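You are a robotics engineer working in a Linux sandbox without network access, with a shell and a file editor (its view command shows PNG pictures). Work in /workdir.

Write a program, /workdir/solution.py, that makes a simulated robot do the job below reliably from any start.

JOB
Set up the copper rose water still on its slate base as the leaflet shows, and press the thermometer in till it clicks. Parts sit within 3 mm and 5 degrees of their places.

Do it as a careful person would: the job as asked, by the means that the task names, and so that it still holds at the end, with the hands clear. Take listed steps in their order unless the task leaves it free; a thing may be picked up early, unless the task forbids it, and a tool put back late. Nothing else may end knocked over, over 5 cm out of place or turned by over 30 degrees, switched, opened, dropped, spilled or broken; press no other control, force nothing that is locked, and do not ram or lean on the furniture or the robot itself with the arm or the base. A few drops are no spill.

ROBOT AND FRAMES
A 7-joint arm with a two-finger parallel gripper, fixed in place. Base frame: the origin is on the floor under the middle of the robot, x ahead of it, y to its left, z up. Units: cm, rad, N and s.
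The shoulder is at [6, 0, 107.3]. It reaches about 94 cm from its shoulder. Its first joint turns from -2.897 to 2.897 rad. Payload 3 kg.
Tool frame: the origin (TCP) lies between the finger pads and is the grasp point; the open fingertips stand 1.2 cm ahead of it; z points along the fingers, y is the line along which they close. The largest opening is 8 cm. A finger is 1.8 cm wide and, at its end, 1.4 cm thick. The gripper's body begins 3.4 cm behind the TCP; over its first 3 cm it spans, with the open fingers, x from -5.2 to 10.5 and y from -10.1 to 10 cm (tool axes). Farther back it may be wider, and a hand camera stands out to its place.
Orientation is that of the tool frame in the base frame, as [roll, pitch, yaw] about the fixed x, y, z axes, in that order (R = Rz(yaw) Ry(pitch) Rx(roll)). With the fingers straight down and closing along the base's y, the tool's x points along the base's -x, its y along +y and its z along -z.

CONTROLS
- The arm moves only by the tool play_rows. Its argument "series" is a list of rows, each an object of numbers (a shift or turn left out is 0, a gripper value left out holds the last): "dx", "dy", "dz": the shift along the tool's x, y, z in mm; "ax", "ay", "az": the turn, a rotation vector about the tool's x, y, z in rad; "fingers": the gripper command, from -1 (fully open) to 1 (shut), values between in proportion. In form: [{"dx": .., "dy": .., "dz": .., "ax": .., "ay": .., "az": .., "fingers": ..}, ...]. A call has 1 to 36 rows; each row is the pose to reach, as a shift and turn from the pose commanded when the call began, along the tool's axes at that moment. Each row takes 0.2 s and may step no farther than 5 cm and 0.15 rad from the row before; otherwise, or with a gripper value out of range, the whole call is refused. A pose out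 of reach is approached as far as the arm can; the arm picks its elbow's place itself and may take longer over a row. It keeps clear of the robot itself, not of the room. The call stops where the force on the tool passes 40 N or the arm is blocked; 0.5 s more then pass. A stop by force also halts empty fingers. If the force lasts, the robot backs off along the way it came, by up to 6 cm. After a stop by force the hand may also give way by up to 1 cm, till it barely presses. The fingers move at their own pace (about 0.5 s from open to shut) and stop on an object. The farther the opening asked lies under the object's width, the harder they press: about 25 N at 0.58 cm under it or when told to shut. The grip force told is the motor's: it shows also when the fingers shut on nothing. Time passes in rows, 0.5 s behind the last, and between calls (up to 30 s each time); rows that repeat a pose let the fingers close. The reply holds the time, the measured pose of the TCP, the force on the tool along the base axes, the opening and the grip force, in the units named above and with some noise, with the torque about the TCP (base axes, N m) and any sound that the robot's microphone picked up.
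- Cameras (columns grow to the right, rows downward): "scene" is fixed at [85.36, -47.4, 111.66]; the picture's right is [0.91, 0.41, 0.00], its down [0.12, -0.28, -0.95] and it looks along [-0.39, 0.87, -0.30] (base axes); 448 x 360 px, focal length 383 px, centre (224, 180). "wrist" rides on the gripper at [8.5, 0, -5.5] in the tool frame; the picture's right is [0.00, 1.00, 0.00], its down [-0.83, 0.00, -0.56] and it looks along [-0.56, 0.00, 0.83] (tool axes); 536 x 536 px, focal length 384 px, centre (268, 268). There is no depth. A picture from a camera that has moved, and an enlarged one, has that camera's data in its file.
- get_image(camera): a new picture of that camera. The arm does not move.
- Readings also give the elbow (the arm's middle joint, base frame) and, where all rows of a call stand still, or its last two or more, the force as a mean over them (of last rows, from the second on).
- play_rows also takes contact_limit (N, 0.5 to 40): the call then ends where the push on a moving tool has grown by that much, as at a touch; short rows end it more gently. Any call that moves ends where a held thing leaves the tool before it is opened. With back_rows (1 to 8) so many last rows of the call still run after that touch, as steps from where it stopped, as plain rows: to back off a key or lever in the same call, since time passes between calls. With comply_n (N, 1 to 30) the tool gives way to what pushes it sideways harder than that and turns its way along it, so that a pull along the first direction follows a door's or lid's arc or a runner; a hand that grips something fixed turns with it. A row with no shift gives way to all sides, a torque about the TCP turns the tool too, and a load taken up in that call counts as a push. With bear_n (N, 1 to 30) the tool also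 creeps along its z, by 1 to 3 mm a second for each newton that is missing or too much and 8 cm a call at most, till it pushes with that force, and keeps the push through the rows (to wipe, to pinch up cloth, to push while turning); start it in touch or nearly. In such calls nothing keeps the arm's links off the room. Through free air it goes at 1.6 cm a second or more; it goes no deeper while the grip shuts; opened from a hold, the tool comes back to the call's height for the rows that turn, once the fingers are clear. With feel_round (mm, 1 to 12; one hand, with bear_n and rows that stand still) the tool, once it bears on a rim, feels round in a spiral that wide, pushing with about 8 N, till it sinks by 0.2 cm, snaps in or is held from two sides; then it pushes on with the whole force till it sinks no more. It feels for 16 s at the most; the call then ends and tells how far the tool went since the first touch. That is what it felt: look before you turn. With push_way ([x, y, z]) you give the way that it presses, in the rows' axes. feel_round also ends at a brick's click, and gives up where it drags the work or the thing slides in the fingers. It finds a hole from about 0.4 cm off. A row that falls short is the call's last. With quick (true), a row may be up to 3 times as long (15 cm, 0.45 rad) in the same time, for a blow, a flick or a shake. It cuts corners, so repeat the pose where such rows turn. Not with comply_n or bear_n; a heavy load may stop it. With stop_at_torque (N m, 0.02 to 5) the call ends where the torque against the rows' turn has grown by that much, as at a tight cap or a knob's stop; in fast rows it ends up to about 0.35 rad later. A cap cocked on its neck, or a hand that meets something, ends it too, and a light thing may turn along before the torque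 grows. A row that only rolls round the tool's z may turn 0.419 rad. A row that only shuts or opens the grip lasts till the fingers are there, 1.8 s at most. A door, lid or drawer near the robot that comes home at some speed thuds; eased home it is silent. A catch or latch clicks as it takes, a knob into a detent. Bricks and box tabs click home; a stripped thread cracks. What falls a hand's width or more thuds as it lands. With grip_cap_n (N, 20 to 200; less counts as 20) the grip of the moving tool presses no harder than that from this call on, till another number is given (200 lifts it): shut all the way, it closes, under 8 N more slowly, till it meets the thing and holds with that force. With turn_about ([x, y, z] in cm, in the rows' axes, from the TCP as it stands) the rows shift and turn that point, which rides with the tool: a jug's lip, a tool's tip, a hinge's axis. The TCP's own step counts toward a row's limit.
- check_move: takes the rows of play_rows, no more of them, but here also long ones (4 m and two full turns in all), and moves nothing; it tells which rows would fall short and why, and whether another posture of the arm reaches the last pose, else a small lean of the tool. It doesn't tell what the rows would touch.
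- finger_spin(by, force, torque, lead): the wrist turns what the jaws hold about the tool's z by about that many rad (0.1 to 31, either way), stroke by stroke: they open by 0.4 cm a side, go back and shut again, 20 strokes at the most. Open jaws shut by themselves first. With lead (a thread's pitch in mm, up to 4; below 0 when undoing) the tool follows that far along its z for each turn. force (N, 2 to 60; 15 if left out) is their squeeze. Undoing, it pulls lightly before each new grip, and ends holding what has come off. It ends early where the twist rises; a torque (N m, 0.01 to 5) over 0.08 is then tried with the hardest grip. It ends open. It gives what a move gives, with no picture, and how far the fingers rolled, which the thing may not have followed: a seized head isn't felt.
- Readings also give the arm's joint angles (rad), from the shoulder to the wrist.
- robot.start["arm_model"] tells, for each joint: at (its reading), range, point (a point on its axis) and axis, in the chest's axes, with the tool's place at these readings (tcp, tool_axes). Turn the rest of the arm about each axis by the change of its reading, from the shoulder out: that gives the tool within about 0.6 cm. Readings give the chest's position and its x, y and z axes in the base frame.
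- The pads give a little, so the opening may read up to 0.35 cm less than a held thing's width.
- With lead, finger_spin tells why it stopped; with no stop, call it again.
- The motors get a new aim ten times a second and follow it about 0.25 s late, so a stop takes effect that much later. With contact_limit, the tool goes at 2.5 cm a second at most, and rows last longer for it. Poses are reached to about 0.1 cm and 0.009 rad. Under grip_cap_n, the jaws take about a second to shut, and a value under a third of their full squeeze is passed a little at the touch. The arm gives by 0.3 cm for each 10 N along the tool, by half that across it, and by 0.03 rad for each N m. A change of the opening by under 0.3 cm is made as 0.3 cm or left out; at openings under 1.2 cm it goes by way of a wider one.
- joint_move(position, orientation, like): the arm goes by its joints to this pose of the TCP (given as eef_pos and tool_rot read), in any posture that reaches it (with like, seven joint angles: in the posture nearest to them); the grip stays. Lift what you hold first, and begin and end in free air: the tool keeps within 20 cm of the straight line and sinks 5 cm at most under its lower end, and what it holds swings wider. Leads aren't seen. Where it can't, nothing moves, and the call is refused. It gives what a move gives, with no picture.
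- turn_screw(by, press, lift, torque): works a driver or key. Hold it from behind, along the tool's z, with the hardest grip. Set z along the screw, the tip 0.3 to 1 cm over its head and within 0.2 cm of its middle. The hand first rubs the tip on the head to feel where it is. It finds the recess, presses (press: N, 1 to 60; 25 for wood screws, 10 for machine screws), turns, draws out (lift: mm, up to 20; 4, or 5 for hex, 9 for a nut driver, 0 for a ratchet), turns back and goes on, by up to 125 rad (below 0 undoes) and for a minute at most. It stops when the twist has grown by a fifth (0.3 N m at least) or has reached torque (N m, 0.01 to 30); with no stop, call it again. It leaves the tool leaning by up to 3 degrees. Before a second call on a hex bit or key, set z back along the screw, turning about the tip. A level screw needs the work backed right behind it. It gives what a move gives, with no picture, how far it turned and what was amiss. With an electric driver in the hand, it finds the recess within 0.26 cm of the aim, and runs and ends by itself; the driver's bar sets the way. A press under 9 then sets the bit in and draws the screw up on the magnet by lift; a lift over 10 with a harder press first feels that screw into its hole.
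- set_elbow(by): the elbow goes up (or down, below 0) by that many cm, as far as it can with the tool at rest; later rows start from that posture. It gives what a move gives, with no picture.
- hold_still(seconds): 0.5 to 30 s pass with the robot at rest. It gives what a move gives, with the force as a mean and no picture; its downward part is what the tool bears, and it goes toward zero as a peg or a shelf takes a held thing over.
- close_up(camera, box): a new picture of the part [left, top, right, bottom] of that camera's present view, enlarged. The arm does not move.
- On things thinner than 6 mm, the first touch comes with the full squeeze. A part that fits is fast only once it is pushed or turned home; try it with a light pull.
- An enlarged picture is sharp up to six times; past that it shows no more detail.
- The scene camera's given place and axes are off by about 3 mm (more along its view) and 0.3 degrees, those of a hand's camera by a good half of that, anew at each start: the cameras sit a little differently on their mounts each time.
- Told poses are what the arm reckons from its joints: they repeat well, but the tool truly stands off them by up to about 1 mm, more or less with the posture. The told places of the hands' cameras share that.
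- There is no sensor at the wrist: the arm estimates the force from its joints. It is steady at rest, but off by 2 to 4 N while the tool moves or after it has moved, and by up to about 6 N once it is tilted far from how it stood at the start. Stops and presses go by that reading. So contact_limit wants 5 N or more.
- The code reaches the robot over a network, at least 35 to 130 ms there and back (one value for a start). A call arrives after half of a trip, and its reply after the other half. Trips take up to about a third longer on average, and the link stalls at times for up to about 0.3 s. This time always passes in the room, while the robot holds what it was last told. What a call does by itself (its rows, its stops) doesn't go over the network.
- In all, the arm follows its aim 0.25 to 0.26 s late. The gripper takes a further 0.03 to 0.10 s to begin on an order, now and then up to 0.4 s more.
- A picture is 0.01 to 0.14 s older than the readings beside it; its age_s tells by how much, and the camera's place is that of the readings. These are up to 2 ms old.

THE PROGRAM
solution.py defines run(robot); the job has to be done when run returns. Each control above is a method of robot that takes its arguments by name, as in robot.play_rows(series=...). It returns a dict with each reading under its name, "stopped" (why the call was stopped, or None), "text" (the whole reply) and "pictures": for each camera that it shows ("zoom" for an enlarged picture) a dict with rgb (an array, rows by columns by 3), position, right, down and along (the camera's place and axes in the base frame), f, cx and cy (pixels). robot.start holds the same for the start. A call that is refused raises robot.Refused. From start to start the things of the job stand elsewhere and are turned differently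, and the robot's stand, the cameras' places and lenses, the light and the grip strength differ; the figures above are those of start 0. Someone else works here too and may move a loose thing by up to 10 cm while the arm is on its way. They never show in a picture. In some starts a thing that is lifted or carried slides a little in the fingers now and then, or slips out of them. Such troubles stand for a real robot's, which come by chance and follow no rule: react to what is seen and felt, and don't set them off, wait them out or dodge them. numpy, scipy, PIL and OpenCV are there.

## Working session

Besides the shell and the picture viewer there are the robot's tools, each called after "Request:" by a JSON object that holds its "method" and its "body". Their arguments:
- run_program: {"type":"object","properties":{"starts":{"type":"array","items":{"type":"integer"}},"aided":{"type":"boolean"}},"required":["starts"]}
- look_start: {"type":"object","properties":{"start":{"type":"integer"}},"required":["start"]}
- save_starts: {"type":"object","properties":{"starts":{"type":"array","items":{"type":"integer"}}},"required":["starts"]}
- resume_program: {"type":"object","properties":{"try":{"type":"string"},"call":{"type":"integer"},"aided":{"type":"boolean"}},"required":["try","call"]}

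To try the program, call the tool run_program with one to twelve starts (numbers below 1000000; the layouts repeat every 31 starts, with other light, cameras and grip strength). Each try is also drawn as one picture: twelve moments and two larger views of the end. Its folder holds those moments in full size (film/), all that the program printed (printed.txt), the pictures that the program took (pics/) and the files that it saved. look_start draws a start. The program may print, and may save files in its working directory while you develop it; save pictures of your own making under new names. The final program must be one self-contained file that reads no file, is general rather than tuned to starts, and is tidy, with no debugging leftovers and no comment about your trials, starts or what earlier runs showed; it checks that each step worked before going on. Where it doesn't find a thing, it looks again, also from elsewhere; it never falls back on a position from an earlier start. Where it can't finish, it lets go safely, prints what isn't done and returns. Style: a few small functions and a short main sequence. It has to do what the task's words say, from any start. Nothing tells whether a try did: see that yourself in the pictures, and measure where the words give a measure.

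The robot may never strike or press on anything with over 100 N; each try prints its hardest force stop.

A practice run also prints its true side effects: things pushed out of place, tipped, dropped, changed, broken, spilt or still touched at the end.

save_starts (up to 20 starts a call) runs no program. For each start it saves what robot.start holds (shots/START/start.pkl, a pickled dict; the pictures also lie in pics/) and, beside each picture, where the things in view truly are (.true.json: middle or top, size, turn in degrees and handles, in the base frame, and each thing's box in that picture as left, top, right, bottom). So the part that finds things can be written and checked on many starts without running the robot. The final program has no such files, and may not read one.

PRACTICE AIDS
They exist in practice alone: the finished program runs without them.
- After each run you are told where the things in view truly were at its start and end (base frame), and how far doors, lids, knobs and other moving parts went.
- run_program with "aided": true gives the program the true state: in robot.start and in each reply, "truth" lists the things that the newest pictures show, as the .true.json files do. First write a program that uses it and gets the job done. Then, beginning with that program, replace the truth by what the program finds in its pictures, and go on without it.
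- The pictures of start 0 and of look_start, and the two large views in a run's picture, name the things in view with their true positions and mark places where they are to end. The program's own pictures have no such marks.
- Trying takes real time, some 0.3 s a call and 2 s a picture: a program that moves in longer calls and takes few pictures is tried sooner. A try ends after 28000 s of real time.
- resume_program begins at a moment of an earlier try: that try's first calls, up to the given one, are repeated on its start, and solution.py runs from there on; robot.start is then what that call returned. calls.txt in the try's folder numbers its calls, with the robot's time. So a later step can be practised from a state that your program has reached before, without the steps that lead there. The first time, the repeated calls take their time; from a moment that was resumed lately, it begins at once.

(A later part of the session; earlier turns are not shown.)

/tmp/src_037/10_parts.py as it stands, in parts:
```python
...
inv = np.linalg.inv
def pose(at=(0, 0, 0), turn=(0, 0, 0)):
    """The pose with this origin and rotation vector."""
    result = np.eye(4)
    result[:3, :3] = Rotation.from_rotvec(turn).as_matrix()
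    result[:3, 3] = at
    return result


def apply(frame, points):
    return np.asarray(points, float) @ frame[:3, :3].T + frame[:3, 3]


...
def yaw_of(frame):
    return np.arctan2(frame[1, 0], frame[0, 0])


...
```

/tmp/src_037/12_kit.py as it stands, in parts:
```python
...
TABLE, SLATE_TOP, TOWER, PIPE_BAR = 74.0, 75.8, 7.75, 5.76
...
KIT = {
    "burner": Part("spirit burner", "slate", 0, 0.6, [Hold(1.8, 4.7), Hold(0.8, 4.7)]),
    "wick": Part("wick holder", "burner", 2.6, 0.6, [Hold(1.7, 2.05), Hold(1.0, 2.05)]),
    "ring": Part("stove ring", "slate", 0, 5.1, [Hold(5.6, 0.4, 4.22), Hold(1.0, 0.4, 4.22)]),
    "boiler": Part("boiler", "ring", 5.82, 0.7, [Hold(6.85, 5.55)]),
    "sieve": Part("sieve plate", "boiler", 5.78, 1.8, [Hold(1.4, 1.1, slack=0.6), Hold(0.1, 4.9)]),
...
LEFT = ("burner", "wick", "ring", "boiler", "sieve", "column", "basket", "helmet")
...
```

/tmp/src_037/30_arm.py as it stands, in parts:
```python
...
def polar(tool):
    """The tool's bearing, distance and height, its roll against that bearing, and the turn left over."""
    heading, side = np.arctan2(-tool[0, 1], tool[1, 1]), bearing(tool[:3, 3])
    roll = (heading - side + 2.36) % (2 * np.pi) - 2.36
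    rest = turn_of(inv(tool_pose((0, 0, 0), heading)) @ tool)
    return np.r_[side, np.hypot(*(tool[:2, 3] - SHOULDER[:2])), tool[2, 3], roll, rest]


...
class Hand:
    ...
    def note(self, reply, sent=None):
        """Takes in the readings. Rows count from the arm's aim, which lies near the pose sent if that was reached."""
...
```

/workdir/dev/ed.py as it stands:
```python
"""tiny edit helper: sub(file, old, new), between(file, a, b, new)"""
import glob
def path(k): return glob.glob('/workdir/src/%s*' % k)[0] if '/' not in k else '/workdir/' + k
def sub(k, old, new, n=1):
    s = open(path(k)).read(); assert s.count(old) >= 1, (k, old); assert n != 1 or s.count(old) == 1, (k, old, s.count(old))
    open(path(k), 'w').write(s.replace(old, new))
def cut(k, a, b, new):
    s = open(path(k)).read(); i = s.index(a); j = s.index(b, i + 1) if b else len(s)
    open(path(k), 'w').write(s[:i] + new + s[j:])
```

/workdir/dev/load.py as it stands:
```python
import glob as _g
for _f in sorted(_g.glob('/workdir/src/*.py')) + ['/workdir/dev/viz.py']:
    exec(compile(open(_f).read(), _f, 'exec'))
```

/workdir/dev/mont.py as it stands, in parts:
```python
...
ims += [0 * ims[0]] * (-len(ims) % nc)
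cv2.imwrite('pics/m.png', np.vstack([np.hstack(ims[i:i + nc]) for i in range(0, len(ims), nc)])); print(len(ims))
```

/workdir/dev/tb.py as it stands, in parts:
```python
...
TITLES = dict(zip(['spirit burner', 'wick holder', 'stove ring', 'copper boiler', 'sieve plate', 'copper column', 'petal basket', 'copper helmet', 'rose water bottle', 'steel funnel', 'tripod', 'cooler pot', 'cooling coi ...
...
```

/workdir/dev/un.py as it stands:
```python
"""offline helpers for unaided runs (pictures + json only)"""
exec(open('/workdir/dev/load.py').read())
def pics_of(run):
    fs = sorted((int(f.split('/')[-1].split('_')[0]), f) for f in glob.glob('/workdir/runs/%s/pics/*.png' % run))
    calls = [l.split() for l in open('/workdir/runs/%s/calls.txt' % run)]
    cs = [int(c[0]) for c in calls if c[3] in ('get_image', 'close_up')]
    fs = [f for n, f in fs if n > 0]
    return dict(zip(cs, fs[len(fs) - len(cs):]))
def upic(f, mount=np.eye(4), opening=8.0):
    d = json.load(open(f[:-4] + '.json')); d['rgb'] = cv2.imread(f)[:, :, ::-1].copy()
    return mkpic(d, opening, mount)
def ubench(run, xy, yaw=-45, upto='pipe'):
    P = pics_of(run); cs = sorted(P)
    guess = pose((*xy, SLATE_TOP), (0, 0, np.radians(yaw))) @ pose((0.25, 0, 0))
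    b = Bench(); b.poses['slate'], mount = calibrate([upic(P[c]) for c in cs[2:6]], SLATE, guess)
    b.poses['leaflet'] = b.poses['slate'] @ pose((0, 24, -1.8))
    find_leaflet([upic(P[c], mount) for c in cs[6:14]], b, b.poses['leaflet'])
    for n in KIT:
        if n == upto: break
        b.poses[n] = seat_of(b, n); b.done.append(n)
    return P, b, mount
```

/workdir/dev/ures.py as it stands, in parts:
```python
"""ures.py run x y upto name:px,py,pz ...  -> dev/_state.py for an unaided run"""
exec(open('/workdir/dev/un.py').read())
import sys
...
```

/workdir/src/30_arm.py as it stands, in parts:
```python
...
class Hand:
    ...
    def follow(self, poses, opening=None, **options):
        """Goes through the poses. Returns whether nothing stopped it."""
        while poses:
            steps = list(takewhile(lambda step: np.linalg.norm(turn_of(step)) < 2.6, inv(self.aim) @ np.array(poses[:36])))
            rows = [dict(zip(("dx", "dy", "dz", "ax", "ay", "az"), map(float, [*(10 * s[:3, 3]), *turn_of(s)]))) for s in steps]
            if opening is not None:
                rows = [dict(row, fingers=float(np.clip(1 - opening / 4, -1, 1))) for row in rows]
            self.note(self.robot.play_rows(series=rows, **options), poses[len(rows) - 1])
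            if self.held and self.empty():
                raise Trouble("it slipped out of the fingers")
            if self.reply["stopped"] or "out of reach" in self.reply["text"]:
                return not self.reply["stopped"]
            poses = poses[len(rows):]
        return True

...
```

Request:
{"method": "run_program", "body": {"starts": [210,211,212,213,214,215,216,217,218,219,220,221]}}

```text
start 210: the program ran to its end; ended at 699 s after 369 calls; force stops 1, the hardest at 40 N; side effects: none; picture: runs/037_start210/film.png
truly, at the start (base frame, cm): spirit burner middle [9.0, 47.4, 75.6], turned -60.0 degrees; wick holder middle [26.0, 38.0, 77.7], turned -45.0 degrees; stove ring middle [21.2, 59.3, 77.3], turned -52.0 degrees; copper boiler middle [31.7, 69.3, 77.8], turned 110.0 degrees; sieve plate middle [42.7, 62.6, 74.9], turned 145.0 degrees; copper column middle [9.3, 79.9, 77.1], turned -23.0 degrees; petal basket middle [1.2, 55.2, 76.8], turned -130.0 degrees; copper helmet middle [6.9, 65.5, 77.1], turned 118.0 degrees; rose water bottle middle [54.8, 26.2, 77.4], turned -7.0 degrees; steel funnel middle [15.5, 42.5, 76.0], turned 151.0 degrees; tripod middle [63.7, 17.9, 80.2], turned -45.0 degrees; cooler pot middle [61.2, 33.9, 77.9], turned 48.0 degrees; cooling coil middle [45.6, 23.0, 79.7], turned -168.0 degrees; cooler lid middle [77.7, 29.5, 75.1], turned -51.0 degrees; swan neck pipe middle [33.4, 39.1, 78.5], turned -45.0 degrees; dial thermometer middle [48.4, 6.1, 75.3], turned 0.0 degrees
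truly, at the end (base frame, cm): stove ring middle [35.5, 51.8, 79.1], turned -66.0 degrees; copper boiler middle [35.6, 51.9, 85.4], turned 95.0 degrees; copper column middle [35.6, 51.8, 91.3], turned -140.0 degrees; copper helmet middle [35.5, 51.8, 96.5], turned 99.0 degrees; rose water bottle middle [46.5, 40.9, 79.2], turned -82.0 degrees; steel funnel middle [46.5, 40.8, 83.1], turned 152.0 degrees; tripod middle [46.8, 41.1, 82.0], turned -45.0 degrees; cooler pot middle [46.6, 40.9, 91.1], turned 19.0 degrees; cooling coil middle [46.6, 40.9, 91.9], turned -151.0 degrees; cooler lid middle [46.6, 41.0, 95.5], turned -20.0 degrees; swan neck pipe middle [41.1, 46.4, 100.2], turned -45.0 degrees; dial thermometer middle [41.1, 46.4, 104.4], turned 44.0 degrees; slate base middle [40.9, 46.5, 75.5], turned -45.0 degrees
boiler: it is not where it was

start 211: the program ran to its end; ended at 648 s after 339 calls; force stops 0; side effects: none; picture: runs/037_start211/film.png
truly, at the start (base frame, cm): spirit burner middle [43.5, 17.0, 75.6], turned -158.0 degrees; wick holder middle [45.3, 8.5, 77.7], turned -90.0 degrees; stove ring middle [52.5, 29.3, 77.3], turned 140.0 degrees; copper boiler middle [70.5, 26.5, 77.8], turned -78.0 degrees; sieve plate middle [40.9, 2.0, 74.9], turned -75.0 degrees; copper column middle [67.8, 39.9, 77.1], turned 68.0 degrees; petal basket middle [88.7, 29.9, 76.8], turned 6.0 degrees; copper helmet middle [51.3, 45.7, 77.1], turned 46.0 degrees; rose water bottle middle [43.8, -33.7, 77.4], turned 9.0 degrees; steel funnel middle [54.1, -15.2, 76.0], turned -149.0 degrees; tripod middle [71.3, -20.7, 80.2], turned -85.0 degrees; cooler pot middle [76.2, -32.3, 77.9], turned -9.0 degrees; cooling coil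 middle [45.1, -8.8, 79.7], turned 169.0 degrees; cooler lid middle [55.7, -28.1, 75.1], turned 103.0 degrees; swan neck pipe middle [51.3, 4.0, 78.5], turned -90.0 degrees; dial thermometer middle [47.0, -21.1, 75.3], turned 87.0 degrees
truly, at the end (base frame, cm): stove ring middle [61.9, 11.4, 79.1], turned 125.0 degrees; copper boiler middle [61.8, 11.4, 85.4], turned -94.0 degrees; copper column middle [61.8, 11.5, 91.3], turned 53.0 degrees; copper helmet middle [61.8, 11.5, 96.5], turned 15.0 degrees; rose water bottle middle [61.8, -3.9, 79.2], turned 83.0 degrees; steel funnel middle [61.7, -4.0, 83.1], turned -119.0 degrees; tripod middle [62.2, -4.0, 82.0], turned -90.0 degrees; cooler pot middle [61.9, -4.0, 91.1], turned 35.0 degrees; cooling coil middle [61.9, -4.0, 91.9], turned -176.0 degrees; cooler lid middle [61.9, -4.0, 95.5], turned 128.0 degrees; swan neck pipe middle [61.9, 3.8, 100.2], turned -90.0 degrees; dial thermometer middle [61.9, 3.8, 104.4], turned 161.0 degrees; slate base middle [61.8, 4.0, 75.5], turned -90.0 degrees

start 212: the program ran to its end; ended at 866 s after 433 calls; force stops 0; side effects: none; picture: runs/037_start212/film.png
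truly, at the start (base frame, cm): spirit burner middle [50.2, 47.9, 75.6], turned 55.0 degrees; wick holder middle [29.5, 27.4, 77.7], turned -45.0 degrees; stove ring middle [25.6, 48.6, 77.3], turned -57.0 degrees; copper boiler middle [34.1, 60.2, 77.8], turned 171.0 degrees; sieve plate middle [9.4, 47.4, 74.9], turned -141.0 degrees; copper column middle [18.6, 69.2, 77.1], turned 157.0 degrees; petal basket middle [-0.2, 56.5, 76.8], turned 2.0 degrees; copper helmet middle [17.6, 56.5, 77.1], turned -55.0 degrees; rose water bottle middle [48.8, 6.2, 77.4], turned -115.0 degrees; steel funnel middle [25.7, 24.1, 76.0], turned -34.0 degrees; tripod middle [64.1, 25.3, 80.2], turned 125.0 degrees; cooler pot middle [54.3, 15.8, 77.9], turned -38.0 degrees; cooling coil middle [41.8, 7.0, 76.4], turned 25.0 degrees; cooler lid middle [74.8, 1.8, 75.1], turned -164.0 degrees; swan neck pipe middle [37.0, 28.5, 78.5], turned -45.0 degrees; dial thermometer middle [58.6, -1.0, 75.3], turned -19.0 degrees
truly, at the end (base frame, cm): stove ring middle [39.1, 41.3, 79.1], turned -72.0 degrees; copper boiler middle [39.0, 41.4, 85.4], turned 155.0 degrees; copper column middle [39.1, 41.4, 91.3], turned 127.0 degrees; copper helmet middle [39.1, 41.3, 96.5], turned -80.0 degrees; rose water bottle middle [50.1, 30.3, 79.2], turned -145.0 degrees; steel funnel middle [50.1, 30.3, 83.1], turned -20.0 degrees; tripod middle [50.2, 29.9, 82.0], turned -165.0 degrees; cooler pot middle [50.1, 30.4, 91.1], turned -24.0 degrees; cooling coil middle [50.1, 30.4, 91.9], turned 158.0 degrees; cooler lid middle [50.1, 30.4, 95.5], turned -131.0 degrees; swan neck pipe middle [44.6, 35.8, 100.2], turned -45.0 degrees; dial thermometer middle [44.6, 35.8, 104.4], turned 42.0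 degrees; slate base middle [44.4, 35.9, 75.5], turned -45.0 degrees
sieve plate: it is not where it was
helmet: the fingers met something

start 213: the program ran to its end; ended at 747 s after 378 calls; force stops 0; side effects: none; picture: runs/037_start213/film.png
truly, at the start (base frame, cm): spirit burner middle [19.6, 28.7, 75.6], turned -102.0 degrees; wick holder middle [22.5, 34.5, 77.7], turned -45.0 degrees; stove ring middle [15.4, 57.2, 77.3], turned -43.0 degrees; copper boiler middle [25.5, 64.7, 77.8], turned -45.0 degrees; sieve plate middle [16.5, 44.8, 74.9], turned 144.0 degrees; copper column middle [23.5, 81.8, 77.1], turned -94.0 degrees; petal basket middle [9.1, 49.0, 76.8], turned 180.0 degrees; copper helmet middle [7.0, 63.6, 77.1], turned 143.0 degrees; rose water bottle middle [42.4, 16.1, 77.4], turned 16.0 degrees; steel funnel middle [32.2, 16.5, 76.0], turned -75.0 degrees; tripod middle [68.3, 26.1, 80.2], turned 13.0 degrees; cooler pot middle [53.2, 5.1, 77.9], turned 154.0 degrees; cooling coil middle [28.1, 24.3, 79.7], turned -78.0 degrees; cooler lid middle [60.2, 15.3, 75.1], turned 161.0 degrees; swan neck pipe middle [29.9, 35.6, 78.5], turned -45.0 degrees; dial thermometer middle [53.8, 24.8, 75.3], turned 115.0 degrees
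truly, at the end (base frame, cm): stove ring middle [32.1, 48.3, 79.1], turned -59.0 degrees; copper boiler middle [32.1, 48.4, 85.4], turned -61.0 degrees; copper column middle [32.1, 48.4, 91.3], turned 131.0 degrees; copper helmet middle [32.0, 48.4, 96.5], turned 111.0 degrees; tripod middle [42.6, 37.5, 82.0], turned 75.0 degrees; cooler pot middle [43.1, 37.5, 91.1], turned -147.0 degrees; cooling coil middle [43.1, 37.5, 91.9], turned -78.0 degrees; cooler lid middle [43.1, 37.6, 95.5], turned -168.0 degrees; swan neck pipe middle [37.5, 43.0, 100.2], turned -45.0 degrees; dial thermometer middle [37.5, 43.0, 104.4], turned 175.0 degrees; slate base middle [37.3, 43.0, 75.5], turned -45.0 degrees
tripod: it is not where it was

start 214: the program ran to its end; ended at 592 s after 331 calls; force stops 0; side effects: none; picture: runs/037_start214/film.png
truly, at the start (base frame, cm): spirit burner middle [3.6, 61.1, 75.6], turned -142.0 degrees; wick holder middle [29.5, 41.6, 77.7], turned -45.0 degrees; stove ring middle [48.2, 65.6, 77.3], turned 130.0 degrees; copper boiler middle [21.2, 61.7, 77.8], turned 135.0 degrees; sieve plate middle [13.9, 53.1, 74.9], turned -113.0 degrees; copper column middle [40.7, 75.3, 77.1], turned -159.0 degrees; petal basket middle [21.7, 76.4, 76.8], turned -46.0 degrees; copper helmet middle [5.3, 72.4, 77.1], turned 170.0 degrees; rose water bottle middle [58.5, 11.1, 77.4], turned -163.0 degrees; steel funnel middle [22.5, 46.6, 76.0], turned -81.0 degrees; tripod middle [76.2, 33.9, 80.2], turned 142.0 degrees; cooler pot middle [57.9, 25.0, 77.9], turned 30.0 degrees; cooling coil middle [42.6, 23.2, 79.7], turned -129.0 degrees; cooler lid middle [69.2, 45.7, 75.1], turned -128.0 degrees; swan neck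 pipe middle [37.0, 42.7, 78.5], turned -45.0 degrees; dial thermometer middle [51.4, 18.5, 75.3], turned -134.0 degrees
truly, at the end (base frame, cm): stove ring middle [39.0, 55.4, 79.1], turned 145.0 degrees; copper boiler middle [39.0, 55.5, 85.4], turned 116.0 degrees; copper column middle [39.0, 55.5, 91.3], turned 65.0 degrees; copper helmet middle [39.1, 55.5, 96.5], turned 141.0 degrees; rose water bottle middle [50.0, 44.4, 79.2], turned -125.0 degrees; steel funnel middle [50.0, 44.5, 83.1], turned -51.0 degrees; tripod middle [50.1, 44.1, 82.0], turned -165.0 degrees; cooler pot middle [50.1, 44.5, 91.1], turned 60.0 degrees; cooling coil middle [50.1, 44.6, 91.9], turned -114.0 degrees; cooler lid middle [50.0, 44.5, 95.5], turned 179.0 degrees; swan neck pipe middle [44.5, 50.0, 100.2], turned -45.0 degrees; dial thermometer middle [44.5, 50.0, 104.4], turned -104.0 degrees; slate base middle [44.4, 50.1, 75.5], turned -45.0 degrees

start 215: the program ran to its end; ended at 715 s after 376 calls; force stops 0; side effects: none; picture: runs/037_start215/film.png
truly, at the start (base frame, cm): spirit burner middle [63.7, 31.0, 75.6], turned 101.0 degrees; wick holder middle [50.3, 3.5, 77.7], turned -90.0 degrees; stove ring middle [60.1, 21.8, 77.3], turned -91.0 degrees; copper boiler middle [76.7, 27.2, 77.8], turned 138.0 degrees; sieve plate middle [49.2, 19.9, 74.9], turned 87.0 degrees; copper column middle [79.0, 43.0, 77.1], turned -80.0 degrees; petal basket middle [47.0, 29.4, 76.8], turned 76.0 degrees; copper helmet middle [48.6, 38.7, 77.1], turned -173.0 degrees; rose water bottle middle [57.7, -40.0, 77.4], turned -33.0 degrees; steel funnel middle [44.7, -1.1, 75.3], turned 33.0 degrees; tripod middle [73.1, -26.0, 80.2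], turned -159.0 degrees; cooler pot middle [59.9, -26.6, 77.9], turned 92.0 degrees; cooling coil middle [53.8, -14.2, 79.7], turned -1.0 degrees; cooler lid middle [71.0, -46.4, 75.1], turned 118.0 degrees; swan neck pipe middle [56.3, -1.0, 78.5], turned -90.0 degrees; dial thermometer middle [43.8, -15.2, 75.3], turned -161.0 degrees
truly, at the end (base frame, cm): stove ring middle [66.8, 6.5, 79.1], turned -107.0 degrees; copper boiler middle [66.9, 6.4, 85.4], turned 122.0 degrees; copper column middle [66.9, 6.4, 91.3], turned 128.0 degrees; copper helmet middle [66.9, 6.5, 96.5], turned 156.0 degrees; rose water bottle middle [66.7, -9.0, 79.2], turned 63.0 degrees; steel funnel middle [66.7, -9.0, 83.1], turned -32.0 degrees; tripod middle [67.3, -9.0, 82.0], turned -90.0 degrees; cooler pot middle [66.8, -9.0, 91.1], turned 60.0 degrees; cooling coil middle [66.9, -9.0, 91.9], turned 15.0 degrees; cooler lid middle [66.9, -9.0, 95.5], turned 60.0 degrees; swan neck pipe middle [66.9, -1.3, 100.2], turned -90.0 degrees; dial thermometer middle [66.9, -1.3, 104.4], turned -142.0 degrees; slate base middle [66.8, -1.0, 75.5], turned -90.0 degrees
bottle: it slipped out of the fingers

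start 216: the program ran to its end; ended at 680 s after 360 calls; force stops 0; side effects: none; picture: runs/037_start216/film.png
truly, at the start (base frame, cm): spirit burner middle [21.0, 40.9, 75.6], turned -49.0 degrees; wick holder middle [33.1, 31.0, 77.7], turned -45.0 degrees; stove ring middle [14.8, 50.4, 77.3], turned 46.0 degrees; copper boiler middle [36.8, 65.0, 77.8], turned -64.0 degrees; sieve plate middle [25.8, 34.0, 74.9], turned 84.0 degrees; copper column middle [37.5, 83.7, 77.1], turned 41.0 degrees; petal basket middle [9.5, 62.9, 76.8], turned -65.0 degrees; copper helmet middle [27.9, 56.6, 77.1], turned 63.0 degrees; rose water bottle middle [61.6, 16.8, 77.4], turned 128.0 degrees; steel funnel middle [66.2, 44.6, 76.0], turned 129.0 degrees; tripod middle [71.7, 34.3, 80.2], turned 45.0 degrees; cooler pot middle [67.1, 23.3, 77.9], turned -49.0 degrees; cooling coil middle [73.6, 8.8, 79.7], turned 43.0 degrees; cooler lid middle [81.3, 20.6, 75.1], turned 62.0 degrees; swan neck pipe middle [40.5, 32.0, 78.5], turned -45.0 degrees; dial thermometer middle [52.1, 10.7, 75.3], turned -29.0 degrees
truly, at the end (base frame, cm): stove ring middle [42.7, 44.8, 79.1], turned 23.0 degrees; copper boiler middle [42.7, 44.8, 85.4], turned -79.0 degrees; copper column middle [42.8, 44.8, 91.3], turned -141.0 degrees; copper helmet middle [42.7, 44.8, 96.5], turned 47.0 degrees; rose water bottle middle [53.6, 33.8, 79.2], turned -173.0 degrees; steel funnel middle [53.6, 33.8, 83.1], turned 159.0 degrees; tripod middle [53.2, 34.0, 82.0], turned 75.0 degrees; cooler pot middle [53.7, 33.9, 91.1], turned -64.0 degrees; cooling coil middle [53.7, 33.9, 91.9], turned 73.0 degrees; cooler lid middle [53.7, 34.0, 95.5], turned 71.0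 degrees; swan neck pipe middle [48.1, 39.4, 100.2], turned -45.0 degrees; dial thermometer middle [48.1, 39.4, 104.4], turned 2.0 degrees; slate base middle [47.9, 39.5, 75.5], turned -45.0 degrees
cooling coil: it slipped out of the fingers

start 217: the program ran to its end; ended at 655 s after 355 calls; force stops 0; side effects: none; picture: runs/037_start217/film.png
truly, at the start (base frame, cm): spirit burner middle [29.3, 47.2, 75.6], turned -3.0 degrees; wick holder middle [36.6, 34.5, 77.7], turned -45.0 degrees; stove ring middle [27.1, 62.8, 77.3], turned 157.0 degrees; copper boiler middle [36.5, 71.8, 77.8], turned 40.0 degrees; sieve plate middle [21.4, 53.2, 74.9], turned 13.0 degrees; copper column middle [16.6, 72.2, 77.1], turned 5.0 degrees; petal basket middle [10.4, 60.3, 76.8], turned 139.0 degrees; copper helmet middle [55.4, 57.2, 77.1], turned -148.0 degrees; rose water bottle middle [69.4, 16.5, 77.4], turned 107.0 degrees; steel funnel middle [28.1, 35.1, 76.0], turned -158.0 degrees; tripod middle [81.5, 28.9, 80.2], turned 138.0 degrees; cooler pot middle [64.9, 3.0, 77.9], turned -139.0 degrees; cooling coil middle [45.5, 25.7, 80.3], turned -45.0 degrees; cooler lid middle [75.0, 8.8, 75.1], turned 143.0 degrees; swan neck pipe middle [44.1, 35.6, 78.5], turned -45.0 degrees; dial thermometer middle [75.0, 21.6, 75.3], turned 150.0 degrees
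truly, at the end (base frame, cm): stove ring middle [46.2, 48.3, 79.1], turned 142.0 degrees; copper boiler middle [46.2, 48.3, 85.4], turned 24.0 degrees; copper column middle [46.3, 48.3, 91.3], turned -26.0 degrees; copper helmet middle [46.3, 48.3, 96.5], turned 79.0 degrees; rose water bottle middle [57.2, 37.3, 79.2], turned -178.0 degrees; steel funnel middle [57.3, 37.3, 83.1], turned -144.0 degrees; tripod middle [57.3, 37.0, 82.0], turned -165.0 degrees; cooler pot middle [57.2, 37.4, 91.1], turned -79.0 degrees; cooling coil middle [57.3, 37.4, 91.9], turned -46.0 degrees; cooler lid middle [57.3, 37.5, 95.5], turned 172.0 degrees; swan neck pipe middle [51.8, 42.8, 100.2], turned -45.0 degrees; dial thermometer middle [51.8, 42.8, 104.4], turned -180.0 degrees; slate base middle [51.5, 43.0, 75.5], turned -45.0 degrees

start 218: the program ran to its end; ended at 651 s after 362 calls; force stops 0; side effects: none; picture: runs/037_start218/film.png
truly, at the start (base frame, cm): spirit burner middle [16.0, 59.1, 75.6], turned 71.0 degrees; wick holder middle [26.0, 31.0, 77.7], turned -45.0 degrees; stove ring middle [22.1, 50.8, 77.3], turned -46.0 degrees; copper boiler middle [26.4, 66.0, 77.8], turned 62.0 degrees; sieve plate middle [17.6, 40.1, 74.9], turned 92.0 degrees; copper column middle [46.7, 54.2, 77.1], turned 177.0 degrees; petal basket middle [10.3, 71.7, 76.8], turned 35.0 degrees; copper helmet middle [5.4, 54.2, 77.1], turned -41.0 degrees; rose water bottle middle [37.8, 17.2, 77.4], turned 167.0 degrees; steel funnel middle [21.1, 27.9, 76.0], turned 141.0 degrees; tripod middle [65.8, 30.6, 80.2], turned 167.0 degrees; cooler pot middle [55.1, 21.3, 77.9], turned -42.0 degrees; cooling coil middle [46.2, 8.9, 79.7],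 turned 118.0 degrees; cooler lid middle [78.0, 18.3, 75.1], turned -175.0 degrees; swan neck pipe middle [33.4, 32.0, 78.5], turned -45.0 degrees; dial thermometer middle [56.8, 10.2, 75.3], turned -99.0 degrees
truly, at the end (base frame, cm): stove ring middle [35.6, 44.8, 79.1], turned -62.0 degrees; copper boiler middle [35.6, 44.9, 85.4], turned 47.0 degrees; copper column middle [35.7, 44.8, 91.3], turned 163.0 degrees; copper helmet middle [35.7, 44.8, 96.5], turned -72.0 degrees; rose water bottle middle [46.5, 33.8, 79.2], turned 168.0 degrees; steel funnel middle [46.5, 33.8, 83.1], turned 155.0 degrees; tripod middle [46.7, 33.4, 82.0], turned -165.0 degrees; cooler pot middle [46.6, 33.9, 91.1], turned -43.0 degrees; cooling coil middle [46.7, 33.9, 91.9], turned 147.0 degrees; cooler lid middle [46.7, 33.9, 95.5], turned -140.0 degrees; swan neck pipe middle [41.1, 39.3, 100.2], turned -45.0 degrees; dial thermometer middle [41.1, 39.3, 104.4], turned -54.0 degrees; slate base middle [40.9, 39.5, 75.5], turned -45.0 degrees

start 219: the program ran to its end; ended at 989 s after 524 calls; force stops 0; side effects: none; picture: runs/037_start219/film.png
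truly, at the start (base frame, cm): spirit burner middle [39.6, -16.8, 75.6], turned 59.0 degrees; wick holder middle [27.4, -29.6, 77.7], turned -135.0 degrees; stove ring middle [47.3, -23.2, 77.3], turned -130.0 degrees; copper boiler middle [56.2, -46.2, 77.8], turned 65.0 degrees; sieve plate middle [33.2, -22.3, 74.9], turned 146.0 degrees; copper column middle [57.7, -20.0, 77.1], turned 50.0 degrees; petal basket middle [50.5, -6.0, 76.8], turned -47.0 degrees; copper helmet middle [60.5, -10.6, 77.1], turned 139.0 degrees; rose water bottle middle [16.3, -47.6, 77.4], turned -172.0 degrees; steel funnel middle [19.2, -29.2, 76.0], turned -17.0 degrees; tripod middle [13.7, -59.6, 80.2], turned 11.0 degrees; cooler pot middle [-4.7, -62.1, 77.9], turned -18.0 degrees; cooling coil middle [40.3, -60.5, 79.7], turned 48.0 degrees; cooler lid middle [34.4, -68.1, 75.1], turned -62.0 degrees; swan neck pipe middle [28.5, -37.0, 78.5], turned -135.0 degrees; dial thermometer middle [2.9, -50.1, 75.3], turned 168.0 degrees
truly, at the end (base frame, cm): stove ring middle [41.2, -39.1, 79.1], turned -144.0 degrees; copper boiler middle [41.3, -39.1, 85.4], turned 63.0 degrees; copper column middle [41.3, -39.1, 91.3], turned 21.0 degrees; copper helmet middle [41.4, -39.2, 96.5], turned -61.0 degrees; rose water bottle middle [30.3, -50.1, 79.2], turned -83.0 degrees; steel funnel middle [30.3, -50.2, 83.1], turned -49.0 degrees; tripod middle [29.8, -50.2, 82.0], turned 105.0 degrees; cooler pot middle [30.4, -50.1, 91.1], turned 58.0 degrees; cooling coil middle [30.4, -50.1, 91.9], turned 2.0 degrees; cooler lid middle [30.4, -50.1, 95.5], turned -65.0 degrees; swan neck pipe middle [35.9, -44.6, 100.2], turned -135.0 degrees; dial thermometer middle [35.9, -44.6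, 104.4], turned -147.0 degrees; slate base middle [35.9, -44.4, 75.5], turned -135.0 degrees
spirit burner: it slipped out of the fingers
boiler: the fingers met something
helmet: it slipped out of the fingers
helmet: it slipped out of the fingers
cooler lid: it slipped out of the fingers

start 220: the program ran to its end; ended at 639 s after 329 calls; force stops 0; side effects: none; picture: runs/037_start220/film.png
truly, at the start (base frame, cm): spirit burner middle [29.2, 49.0, 75.6], turned -174.0 degrees; wick holder middle [36.6, 41.6, 77.7], turned -45.0 degrees; stove ring middle [30.2, 64.4, 77.3], turned -73.0 degrees; copper boiler middle [46.9, 77.2, 77.8], turned -52.0 degrees; sieve plate middle [38.5, 31.8, 74.9], turned -135.0 degrees; copper column middle [34.6, 84.5, 77.1], turned 57.0 degrees; petal basket middle [10.7, 66.1, 76.8], turned 76.0 degrees; copper helmet middle [16.2, 75.4, 77.1], turned -19.0 degrees; rose water bottle middle [65.9, 13.3, 77.4], turned -126.0 degrees; steel funnel middle [50.4, 19.8, 76.0], turned -160.0 degrees; tripod middle [76.0, 43.5, 80.2], turned -140.0 degrees; cooler pot middle [60.4, 24.4, 77.9], turned 96.0 degrees; cooling coil middle [45.2, 28.4, 79.7], turned -143.0 degrees; cooler lid middle [79.4, 20.6, 75.1], turned 46.0 degrees; swan neck pipe middle [44.0, 42.7, 78.5], turned -45.0 degrees; dial thermometer middle [72.5, 15.6, 75.3], turned 154.0 degrees
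truly, at the end (base frame, cm): stove ring middle [46.2, 55.4, 79.1], turned -89.0 degrees; copper boiler middle [46.2, 55.4, 85.4], turned 172.0 degrees; copper column middle [46.2, 55.4, 91.3], turned -78.0 degrees; copper helmet middle [46.1, 55.4, 96.5], turned -46.0 degrees; rose water bottle middle [57.2, 44.5, 79.2], turned -112.0 degrees; steel funnel middle [57.2, 44.4, 83.1], turned -70.0 degrees; tripod middle [57.2, 44.0, 82.0], turned -165.0 degrees; cooler pot middle [57.1, 44.5, 91.1], turned 139.0 degrees; cooling coil middle [57.1, 44.5, 91.9], turned -144.0 degrees; cooler lid middle [57.1, 44.5, 95.5], turned 83.0 degrees; swan neck pipe middle [51.6, 49.9, 100.2], turned -45.0 degrees; dial thermometer middle [51.6, 49.9, 104.4], turned -175.0 degrees; slate base middle [51.5, 50.1, 75.5], turned -45.0 degrees

start 221: the program ran to its end; ended at 790 s after 383 calls; force stops 0; side effects: none; picture: runs/037_start221/film.png
truly, at the start (base frame, cm): spirit burner middle [0.4, 61.4, 75.6], turned -120.0 degrees; wick holder middle [21.5, 40.3, 77.7], turned 0.0 degrees; stove ring middle [3.2, 49.8, 77.3], turned 105.0 degrees; copper boiler middle [0.7, 80.7, 77.8], turned -56.0 degrees; sieve plate middle [20.8, 33.0, 74.9], turned -142.0 degrees; copper column middle [-20.4, 53.1, 77.1], turned -54.0 degrees; petal basket middle [1.9, 36.1, 76.8], turned -26.0 degrees; copper helmet middle [-9.8, 45.4, 77.1], turned 24.0 degrees; rose water bottle middle [44.7, 34.6, 77.4], turned -67.0 degrees; steel funnel middle [27.0, 40.3, 77.5], turned 0.0 degrees; tripod middle [51.4, 61.8, 80.2], turned 126.0 degrees; cooler pot middle [46.3, 44.0, 77.9], turned -89.0 degrees; cooling coil middle [57.2, 36.0, 79.7],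 turned -20.0 degrees; cooler lid middle [65.9, 62.5, 75.1], turned 135.0 degrees; swan neck pipe middle [26.0, 46.3, 78.5], turned 0.0 degrees; dial thermometer middle [63.0, 42.9, 75.3], turned -21.0 degrees
truly, at the end (base frame, cm): stove ring middle [18.5, 56.8, 79.1], turned 90.0 degrees; copper boiler middle [18.4, 56.8, 85.4], turned 167.0 degrees; copper column middle [18.5, 56.8, 91.3], turned -100.0 degrees; copper helmet middle [18.5, 56.9, 96.5], turned -7.0 degrees; rose water bottle middle [34.1, 56.8, 79.2], turned 99.0 degrees; steel funnel middle [34.0, 56.8, 83.1], turned -16.0 degrees; tripod middle [34.4, 56.5, 82.0], turned -120.0 degrees; cooler pot middle [34.0, 56.7, 91.1], turned -119.0 degrees; cooling coil middle [34.0, 56.8, 91.9], turned 11.0 degrees; cooler lid middle [34.0, 56.7, 95.5], turned -15.0 degrees; swan neck pipe middle [26.3, 56.8, 100.2], turned 0.0 degrees; dial thermometer middle [26.3, 56.8, 104.4], turned 9.0 degrees; slate base middle [26.0, 56.8, 75.5], turned 0.0 degrees
spirit burner: it slipped out of the fingers
```

```bash
cd /workdir && cat > dev/hid.py <<'P'
"""hid.py run-prefix: the last close-up before each hidden part was covered"""
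exec(open('/workdir/dev/un.py').read())
import sys
rows = []
for d in sorted(glob.glob('runs/%s*' % sys.argv[1]))[int(sys.argv[2]):int(sys.argv[3])]:
    P = pics_of(d[5:]); calls = [l.split()[3] for l in open(d + '/calls.txt')]
    # a seat check is a close-up that is followed by a move and a plain picture, with the camera well above the slate
    cs = [c for c in P if calls[c - 1] == 'close_up' and (c + 1 >= len(calls) or 'get_image' in calls[c:c + 3][1:2] + calls[c:c + 3][2:3] and calls[c] != 'close_up')]
    cs = [c for c in cs if calls[c - 2] == 'play_rows' and calls[c - 3] == 'play_rows' and calls[c - 4] == 'play_rows']
    ims = [cv2.resize(cv2.imread(P[c]), (126, 126), interpolation=cv2.INTER_AREA) for c in cs[:10]]
    ims += [0 * ims[0]] * (10 - len(ims)); cv2.putText(ims[0], d[-3:], (3, 14), 0, .5, (0, 255, 255), 2); rows.append(np.hstack(ims))
cv2.imwrite('pics/m.png', np.vstack(rows))
P
python3 dev/hid.py 037 0 12; cat dev/log.py | head -60; ls runs | cut -c1-3 | uniq -c | tail -22 | tr '\n' ' '
```

```text
import pickle, time, json
np.set_printoptions(precision=2, suppress=True, linewidth=200)
LONG = dict(zip(['burner','wick','ring','boiler','sieve','column','basket','helmet','bottle','funnel','tripod','pot','coil','lid','pipe','thermometer'],
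 ['spirit burner','wick holder','stove ring','copper boiler','sieve plate','copper column','petal basket','copper helmet','rose water bottle','steel funnel','tripod','cooler pot','cooling coil','cooler lid','swan neck pipe','dial thermometer']))
def true_pose(x):
    c = np.array([*x['centre'][:2], x['foot_top_z'][0]]); a = np.radians(x['yaw'])
    F = pose(c, (0, 0, a))
    if x['name'] == 'tripod': F = F @ pose((0, -0.47, 0))
    return F
class Tap:
    """dev only: records every call"""
    def __init__(s, robot):
        s._r = robot; s.start = robot.start; s.Refused = robot.Refused; s.log = []; s.tag = ''; s.last = robot.start; s.truth = robot.start.get('truth')
    def __getattr__(s, name):
        f = getattr(s._r, name)
        def call(**kw):
            r = f(**kw)
            if 'eef_pos' in r: s.last = r
            if r.get('truth'): s.truth = r['truth']
            e = dict(n=len(s.log) + 1, name=name, tag=s.tag, kw={k: v for k, v in kw.items() if k != 'series'}, rows=len(kw.get('series', [])), truth=r.get('truth') if r['pictures'] else None,
                     state={k: v for k, v in s.last.items() if k not in ('pictures', 'truth', 'text', 'arm_model')}, text=r['text'])
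            for p in r['pictures'].values(): e['pic'] = {k: v for k, v in p.items() if k != 'rgb'}
            s.log.append(e)
            return r
        return call
    def save(s): pickle.dump(s.log, open('log.pkl', 'wb'))
      1 016       1 017       8 018       1 019       8 020       8 021       8 022       8 023       1 024       1 025       6 026       1 027       1 028       1 029       1 030       1 031       1 032       1 033       1 034       1 035      10 036      12 037 
```

View /workdir/pics/m.png

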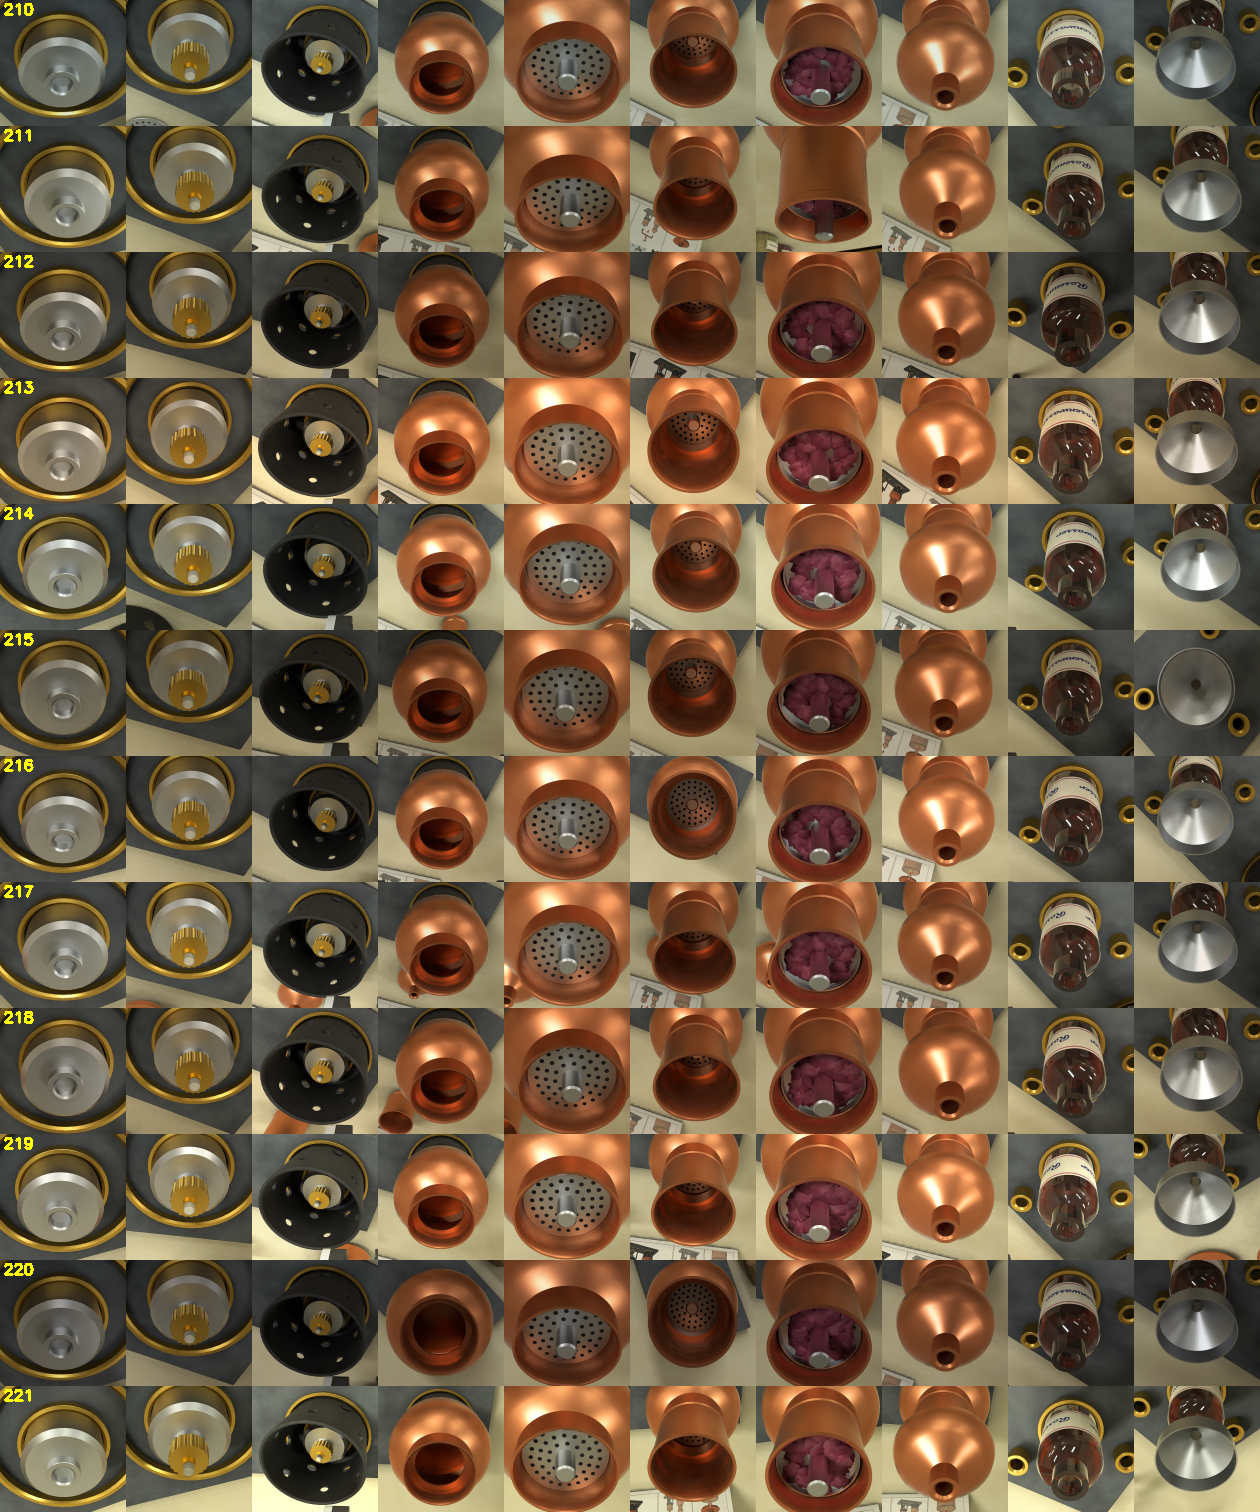

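View /workdir/runs/037_start213/film.png

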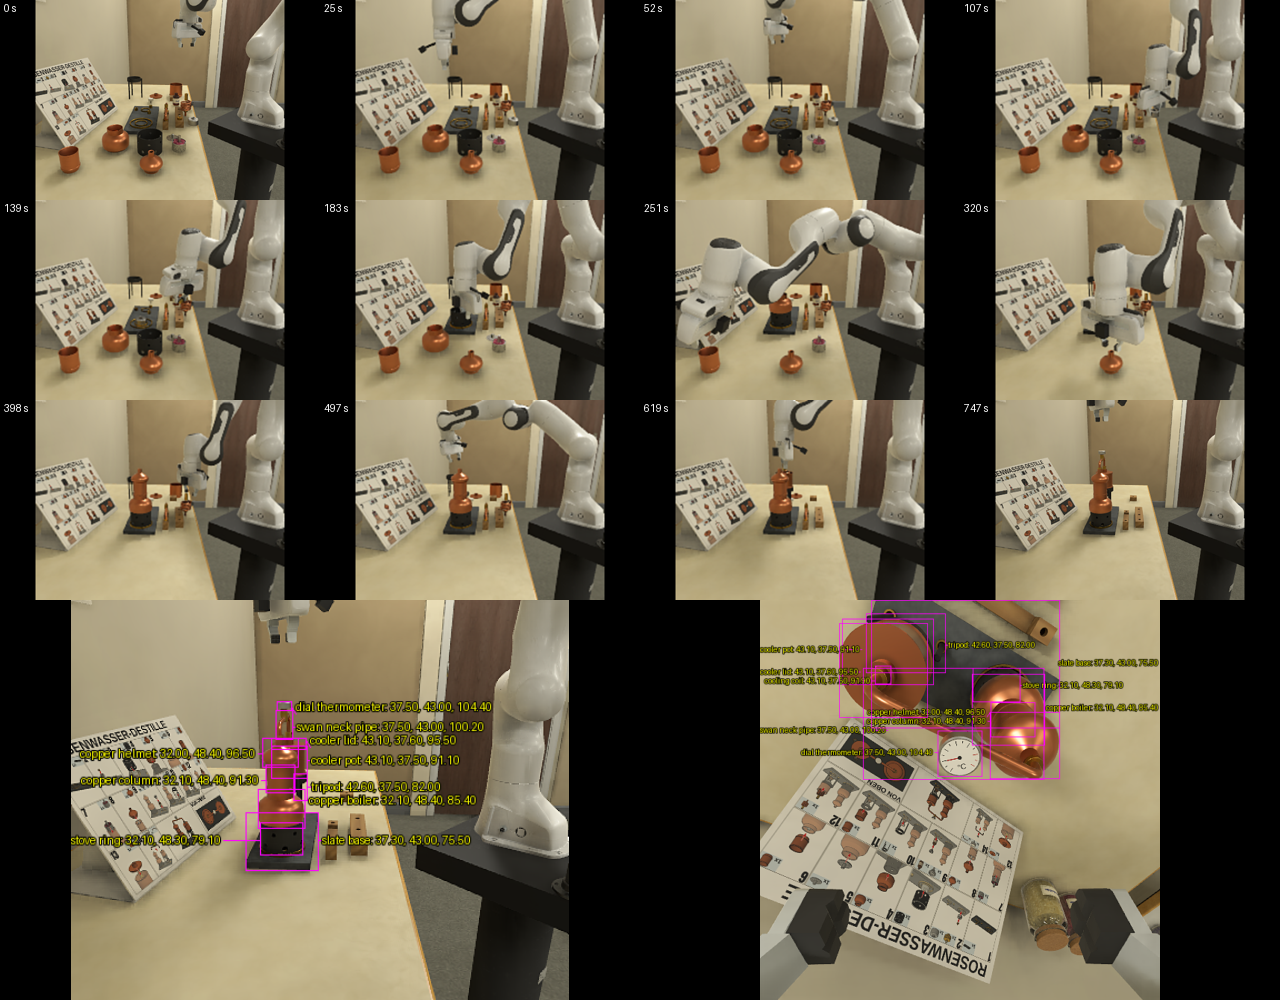

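```bash
cd /workdir && cat > dev/bias.py <<'P'
exec(open('/workdir/dev/tb.py').read())
R = {n: [] for n in KIT}; E = {n: [] for n in KIT}; SL = []
for d in sorted(d for p in sys.argv[1:] for d in glob.glob('runs/%s*' % p)):
    L = pickle.load(open(d + '/log.pkl', 'rb')); T = {}
    for e in L:
        for t in e.get('truth') or []: T[t['name']] = t
    S = [e for e in L if 'poses' in e]
    if 'slate base' not in T or not S: continue
    t = T['slate base']; F = pose((*t['centre'][:2], 0), (0, 0, np.radians(t['yaw']))) @ pose((0.25, 0, 0)); est = S[-1]['poses']
    SL.append((inv(F) @ est['slate'])[:2, 3])
    for k, n in TITLES.items():
        if k not in T: continue
        c = np.array(T[k]['centre']); 
        if n == 'tripod': c = apply(pose(c, (0, 0, np.radians(T[k]['yaw']))), (0, -0.47, 0))
        nom = np.array([0 if n in ('pipe', 'thermometer') else -TOWER if n in LEFT else TOWER, 0])
        v = apply(inv(F), c)[:2] - nom
        if np.abs(v).max() < 0.6:
            R[n].append(v)
            if n in S[-1]['done']: E[n].append(apply(inv(F), est[n][:3, 3])[:2] - nom)
print('slate est', np.mean(SL, 0).round(3), np.std(SL, 0).round(3), len(SL))
for n in KIT:
    if R[n]: print('%-12s' % n, len(R[n]), 'true', np.mean(R[n], 0).round(2), np.std(R[n], 0).round(2), 'max %.2f' % np.linalg.norm(R[n], axis=1).max(), 'est', np.mean(E[n], 0).round(2) if E[n] else '')
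P
python3 dev/bias.py 018 020 021 023; grep -n "2 *s\|stopp" runs/037_start210/printed.txt | head
```

```text
slate est nan nan 0
numpy/_core/fromnumeric.py:3860: RuntimeWarning: Mean of empty slice.
  return _methods._mean(a, axis=axis, dtype=dtype,
numpy/_core/_methods.py:144: RuntimeWarning: invalid value encountered in scalar divide
  ret = ret.dtype.type(ret / rcount)
numpy/_core/_methods.py:222: RuntimeWarning: Degrees of freedom <= 0 for slice
  ret = _var(a, axis=axis, dtype=dtype, out=out, ddof=ddof,
numpy/_core/_methods.py:180: RuntimeWarning: invalid value encountered in divide
  arrmean = um.true_divide(arrmean, div, out=arrmean,
numpy/_core/_methods.py:214: RuntimeWarning: invalid value encountered in scalar divide
  ret = ret.dtype.type(ret / rcount)
```

```bash
cd /workdir && python3 - <<'P'
import sys; sys.path.insert(0,'dev')
from ed import *
cut('dev/bias.py', "    if 'slate base' not in T", "    SL.append", """    if not S: continue
    est = S[-1]['poses']; yaw = np.round(yaw_of(est['slate']) / (np.pi / 4)) * np.pi / 4; Rz = pose(turn=(0, 0, yaw))
    p = apply(inv(Rz), est['slate'][:3, 3]); p = np.round((p[:2] - [1.25, 1.8]) / 5) * 5 + [1.25, 1.8]; F = Rz @ pose((*p, 0))
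""")
P
python3 dev/bias.py 018 020 021 023
```

```text
slate est [-0.005 -0.004] [0.057 0.04 ] 24
burner       24 true [0.01 0.01] [0.06 0.05] max 0.15 est [-0.01 -0.01]
wick         22 true [-0.01  0.02] [0.07 0.06] max 0.16 est [ 0.02 -0.06]
ring         22 true [0.01 0.  ] [0.06 0.05] max 0.14 est [-0.   -0.03]
boiler       21 true [0.01 0.03] [0.05 0.04] max 0.14 est [ 0.02 -0.  ]
sieve        21 true [0.01 0.02] [0.06 0.06] max 0.18 est [-0.01  0.02]
column       21 true [0.03 0.05] [0.06 0.05] max 0.15 est [ 0.02 -0.01]
basket       19 true [0.02 0.07] [0.07 0.06] max 0.18 est [0.01 0.03]
helmet       18 true [0.05 0.06] [0.06 0.06] max 0.18 est [0.01 0.02]
bottle       16 true [-0.02  0.03] [0.05 0.04] max 0.10 est [-0.02  0.01]
funnel       16 true [-0.01  0.  ] [0.04 0.04] max 0.11 est [0.   0.01]
tripod       15 true [0.   0.05] [0.04 0.04] max 0.12 est [-0.01  0.05]
pot          14 true [-0.   0.1] [0.05 0.06] max 0.18 est [-0.02  0.08]
coil         14 true [0.01 0.12] [0.08 0.05] max 0.22 est [-0.02  0.08]
lid          14 true [0.01 0.15] [0.07 0.04] max 0.25 est [-0.01  0.07]
pipe         14 true [0.02 0.06] [0.09 0.06] max 0.19 est [-0.01  0.08]
thermometer  14 true [0.02 0.06] [0.09 0.06] max 0.19 est 
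```

```bash
cd /workdir && cat > dev/bias2.py <<'P'
exec(open('/workdir/dev/tb.py').read())
import re
rows = []
for d in sorted(d for p in sys.argv[1:] for d in glob.glob('runs/%s*' % p)):
    L = {e['n']: e for e in pickle.load(open(d + '/log.pkl', 'rb')) if 'state' in e}; name = None
    for l in open(d + '/note.txt'):
        if l.split() and l.split()[0] in KIT: name = l.split()[0]
        m = re.match(r' see#(\d+) (\S+) d\[(.*?)\] e\[(.*?)\]', l)
        if not m or int(m[1]) not in L or name == 'tripod': continue
        e = np.array(m[4].split(), float); st = L[int(m[1])]['state']
        if np.abs(e).max() > 0.3: continue
        T = pose(st['eef_pos'], Rotation.from_euler('xyz', st['tool_rot']).as_rotvec()); p = polar(T)
        if T[2, 2] > -0.95: continue
        rows.append([T[2, 3], p[3], *(e @ pose(turn=(0, 0, p[0]))[:3, :3]), *(e @ pose(turn=(0, 0, p[0] + p[3]))[:3, :3])])
R = np.array(rows); print(len(R))
for lo, hi in ((-2.4, -1), (-1, -.3), (-.3, .9), (.9, 2), (2, 4)):
    k = (R[:, 1] > lo) & (R[:, 1] <= hi)
    if k.any(): print('roll', lo, hi, k.sum(), 'radial', R[k, 2:5].mean(0).round(3), 'camera', R[k, 5:7].mean(0).round(3), R[k, 5:8].std(0).round(3))
for lo, hi in ((70, 85), (85, 92), (92, 100), (100, 120)):
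    k = (R[:, 0] > lo) & (R[:, 0] <= hi); print('z', lo, hi, k.sum(), 'radial', R[k, 2:5].mean(0).round(3), 'camera', R[k, 5:7].mean(0).round(3))
P
python3 dev/bias2.py 018 020 021 023
```

```text
531
roll -2.4 -1 7 radial [ 0.034  0.003 -0.013] camera [0.005 0.029] [0.053 0.041 0.019]
roll -1 -0.3 31 radial [-0.006  0.016 -0.014] camera [-0.014  0.011] [0.043 0.047 0.047]
roll -0.3 0.9 453 radial [-0.016  0.009 -0.024] camera [-0.013  0.013] [0.056 0.052 0.04 ]
roll 0.9 2 32 radial [-0.007  0.007 -0.013] camera [0.001 0.009] [0.061 0.045 0.034]
roll 2 4 8 radial [ 0.019 -0.039 -0.025] camera [-0.026  0.028] [0.068 0.068 0.048]
z 70 85 156 radial [-0.005  0.012 -0.026] camera [-0.003  0.014]
z 85 92 217 radial [-0.02   0.008 -0.018] camera [-0.019  0.016]
z 92 100 64 radial [-0.011  0.003 -0.031] camera [-0.011  0.004]
z 100 120 94 radial [-0.014  0.008 -0.02 ] camera [-0.011  0.013]
```

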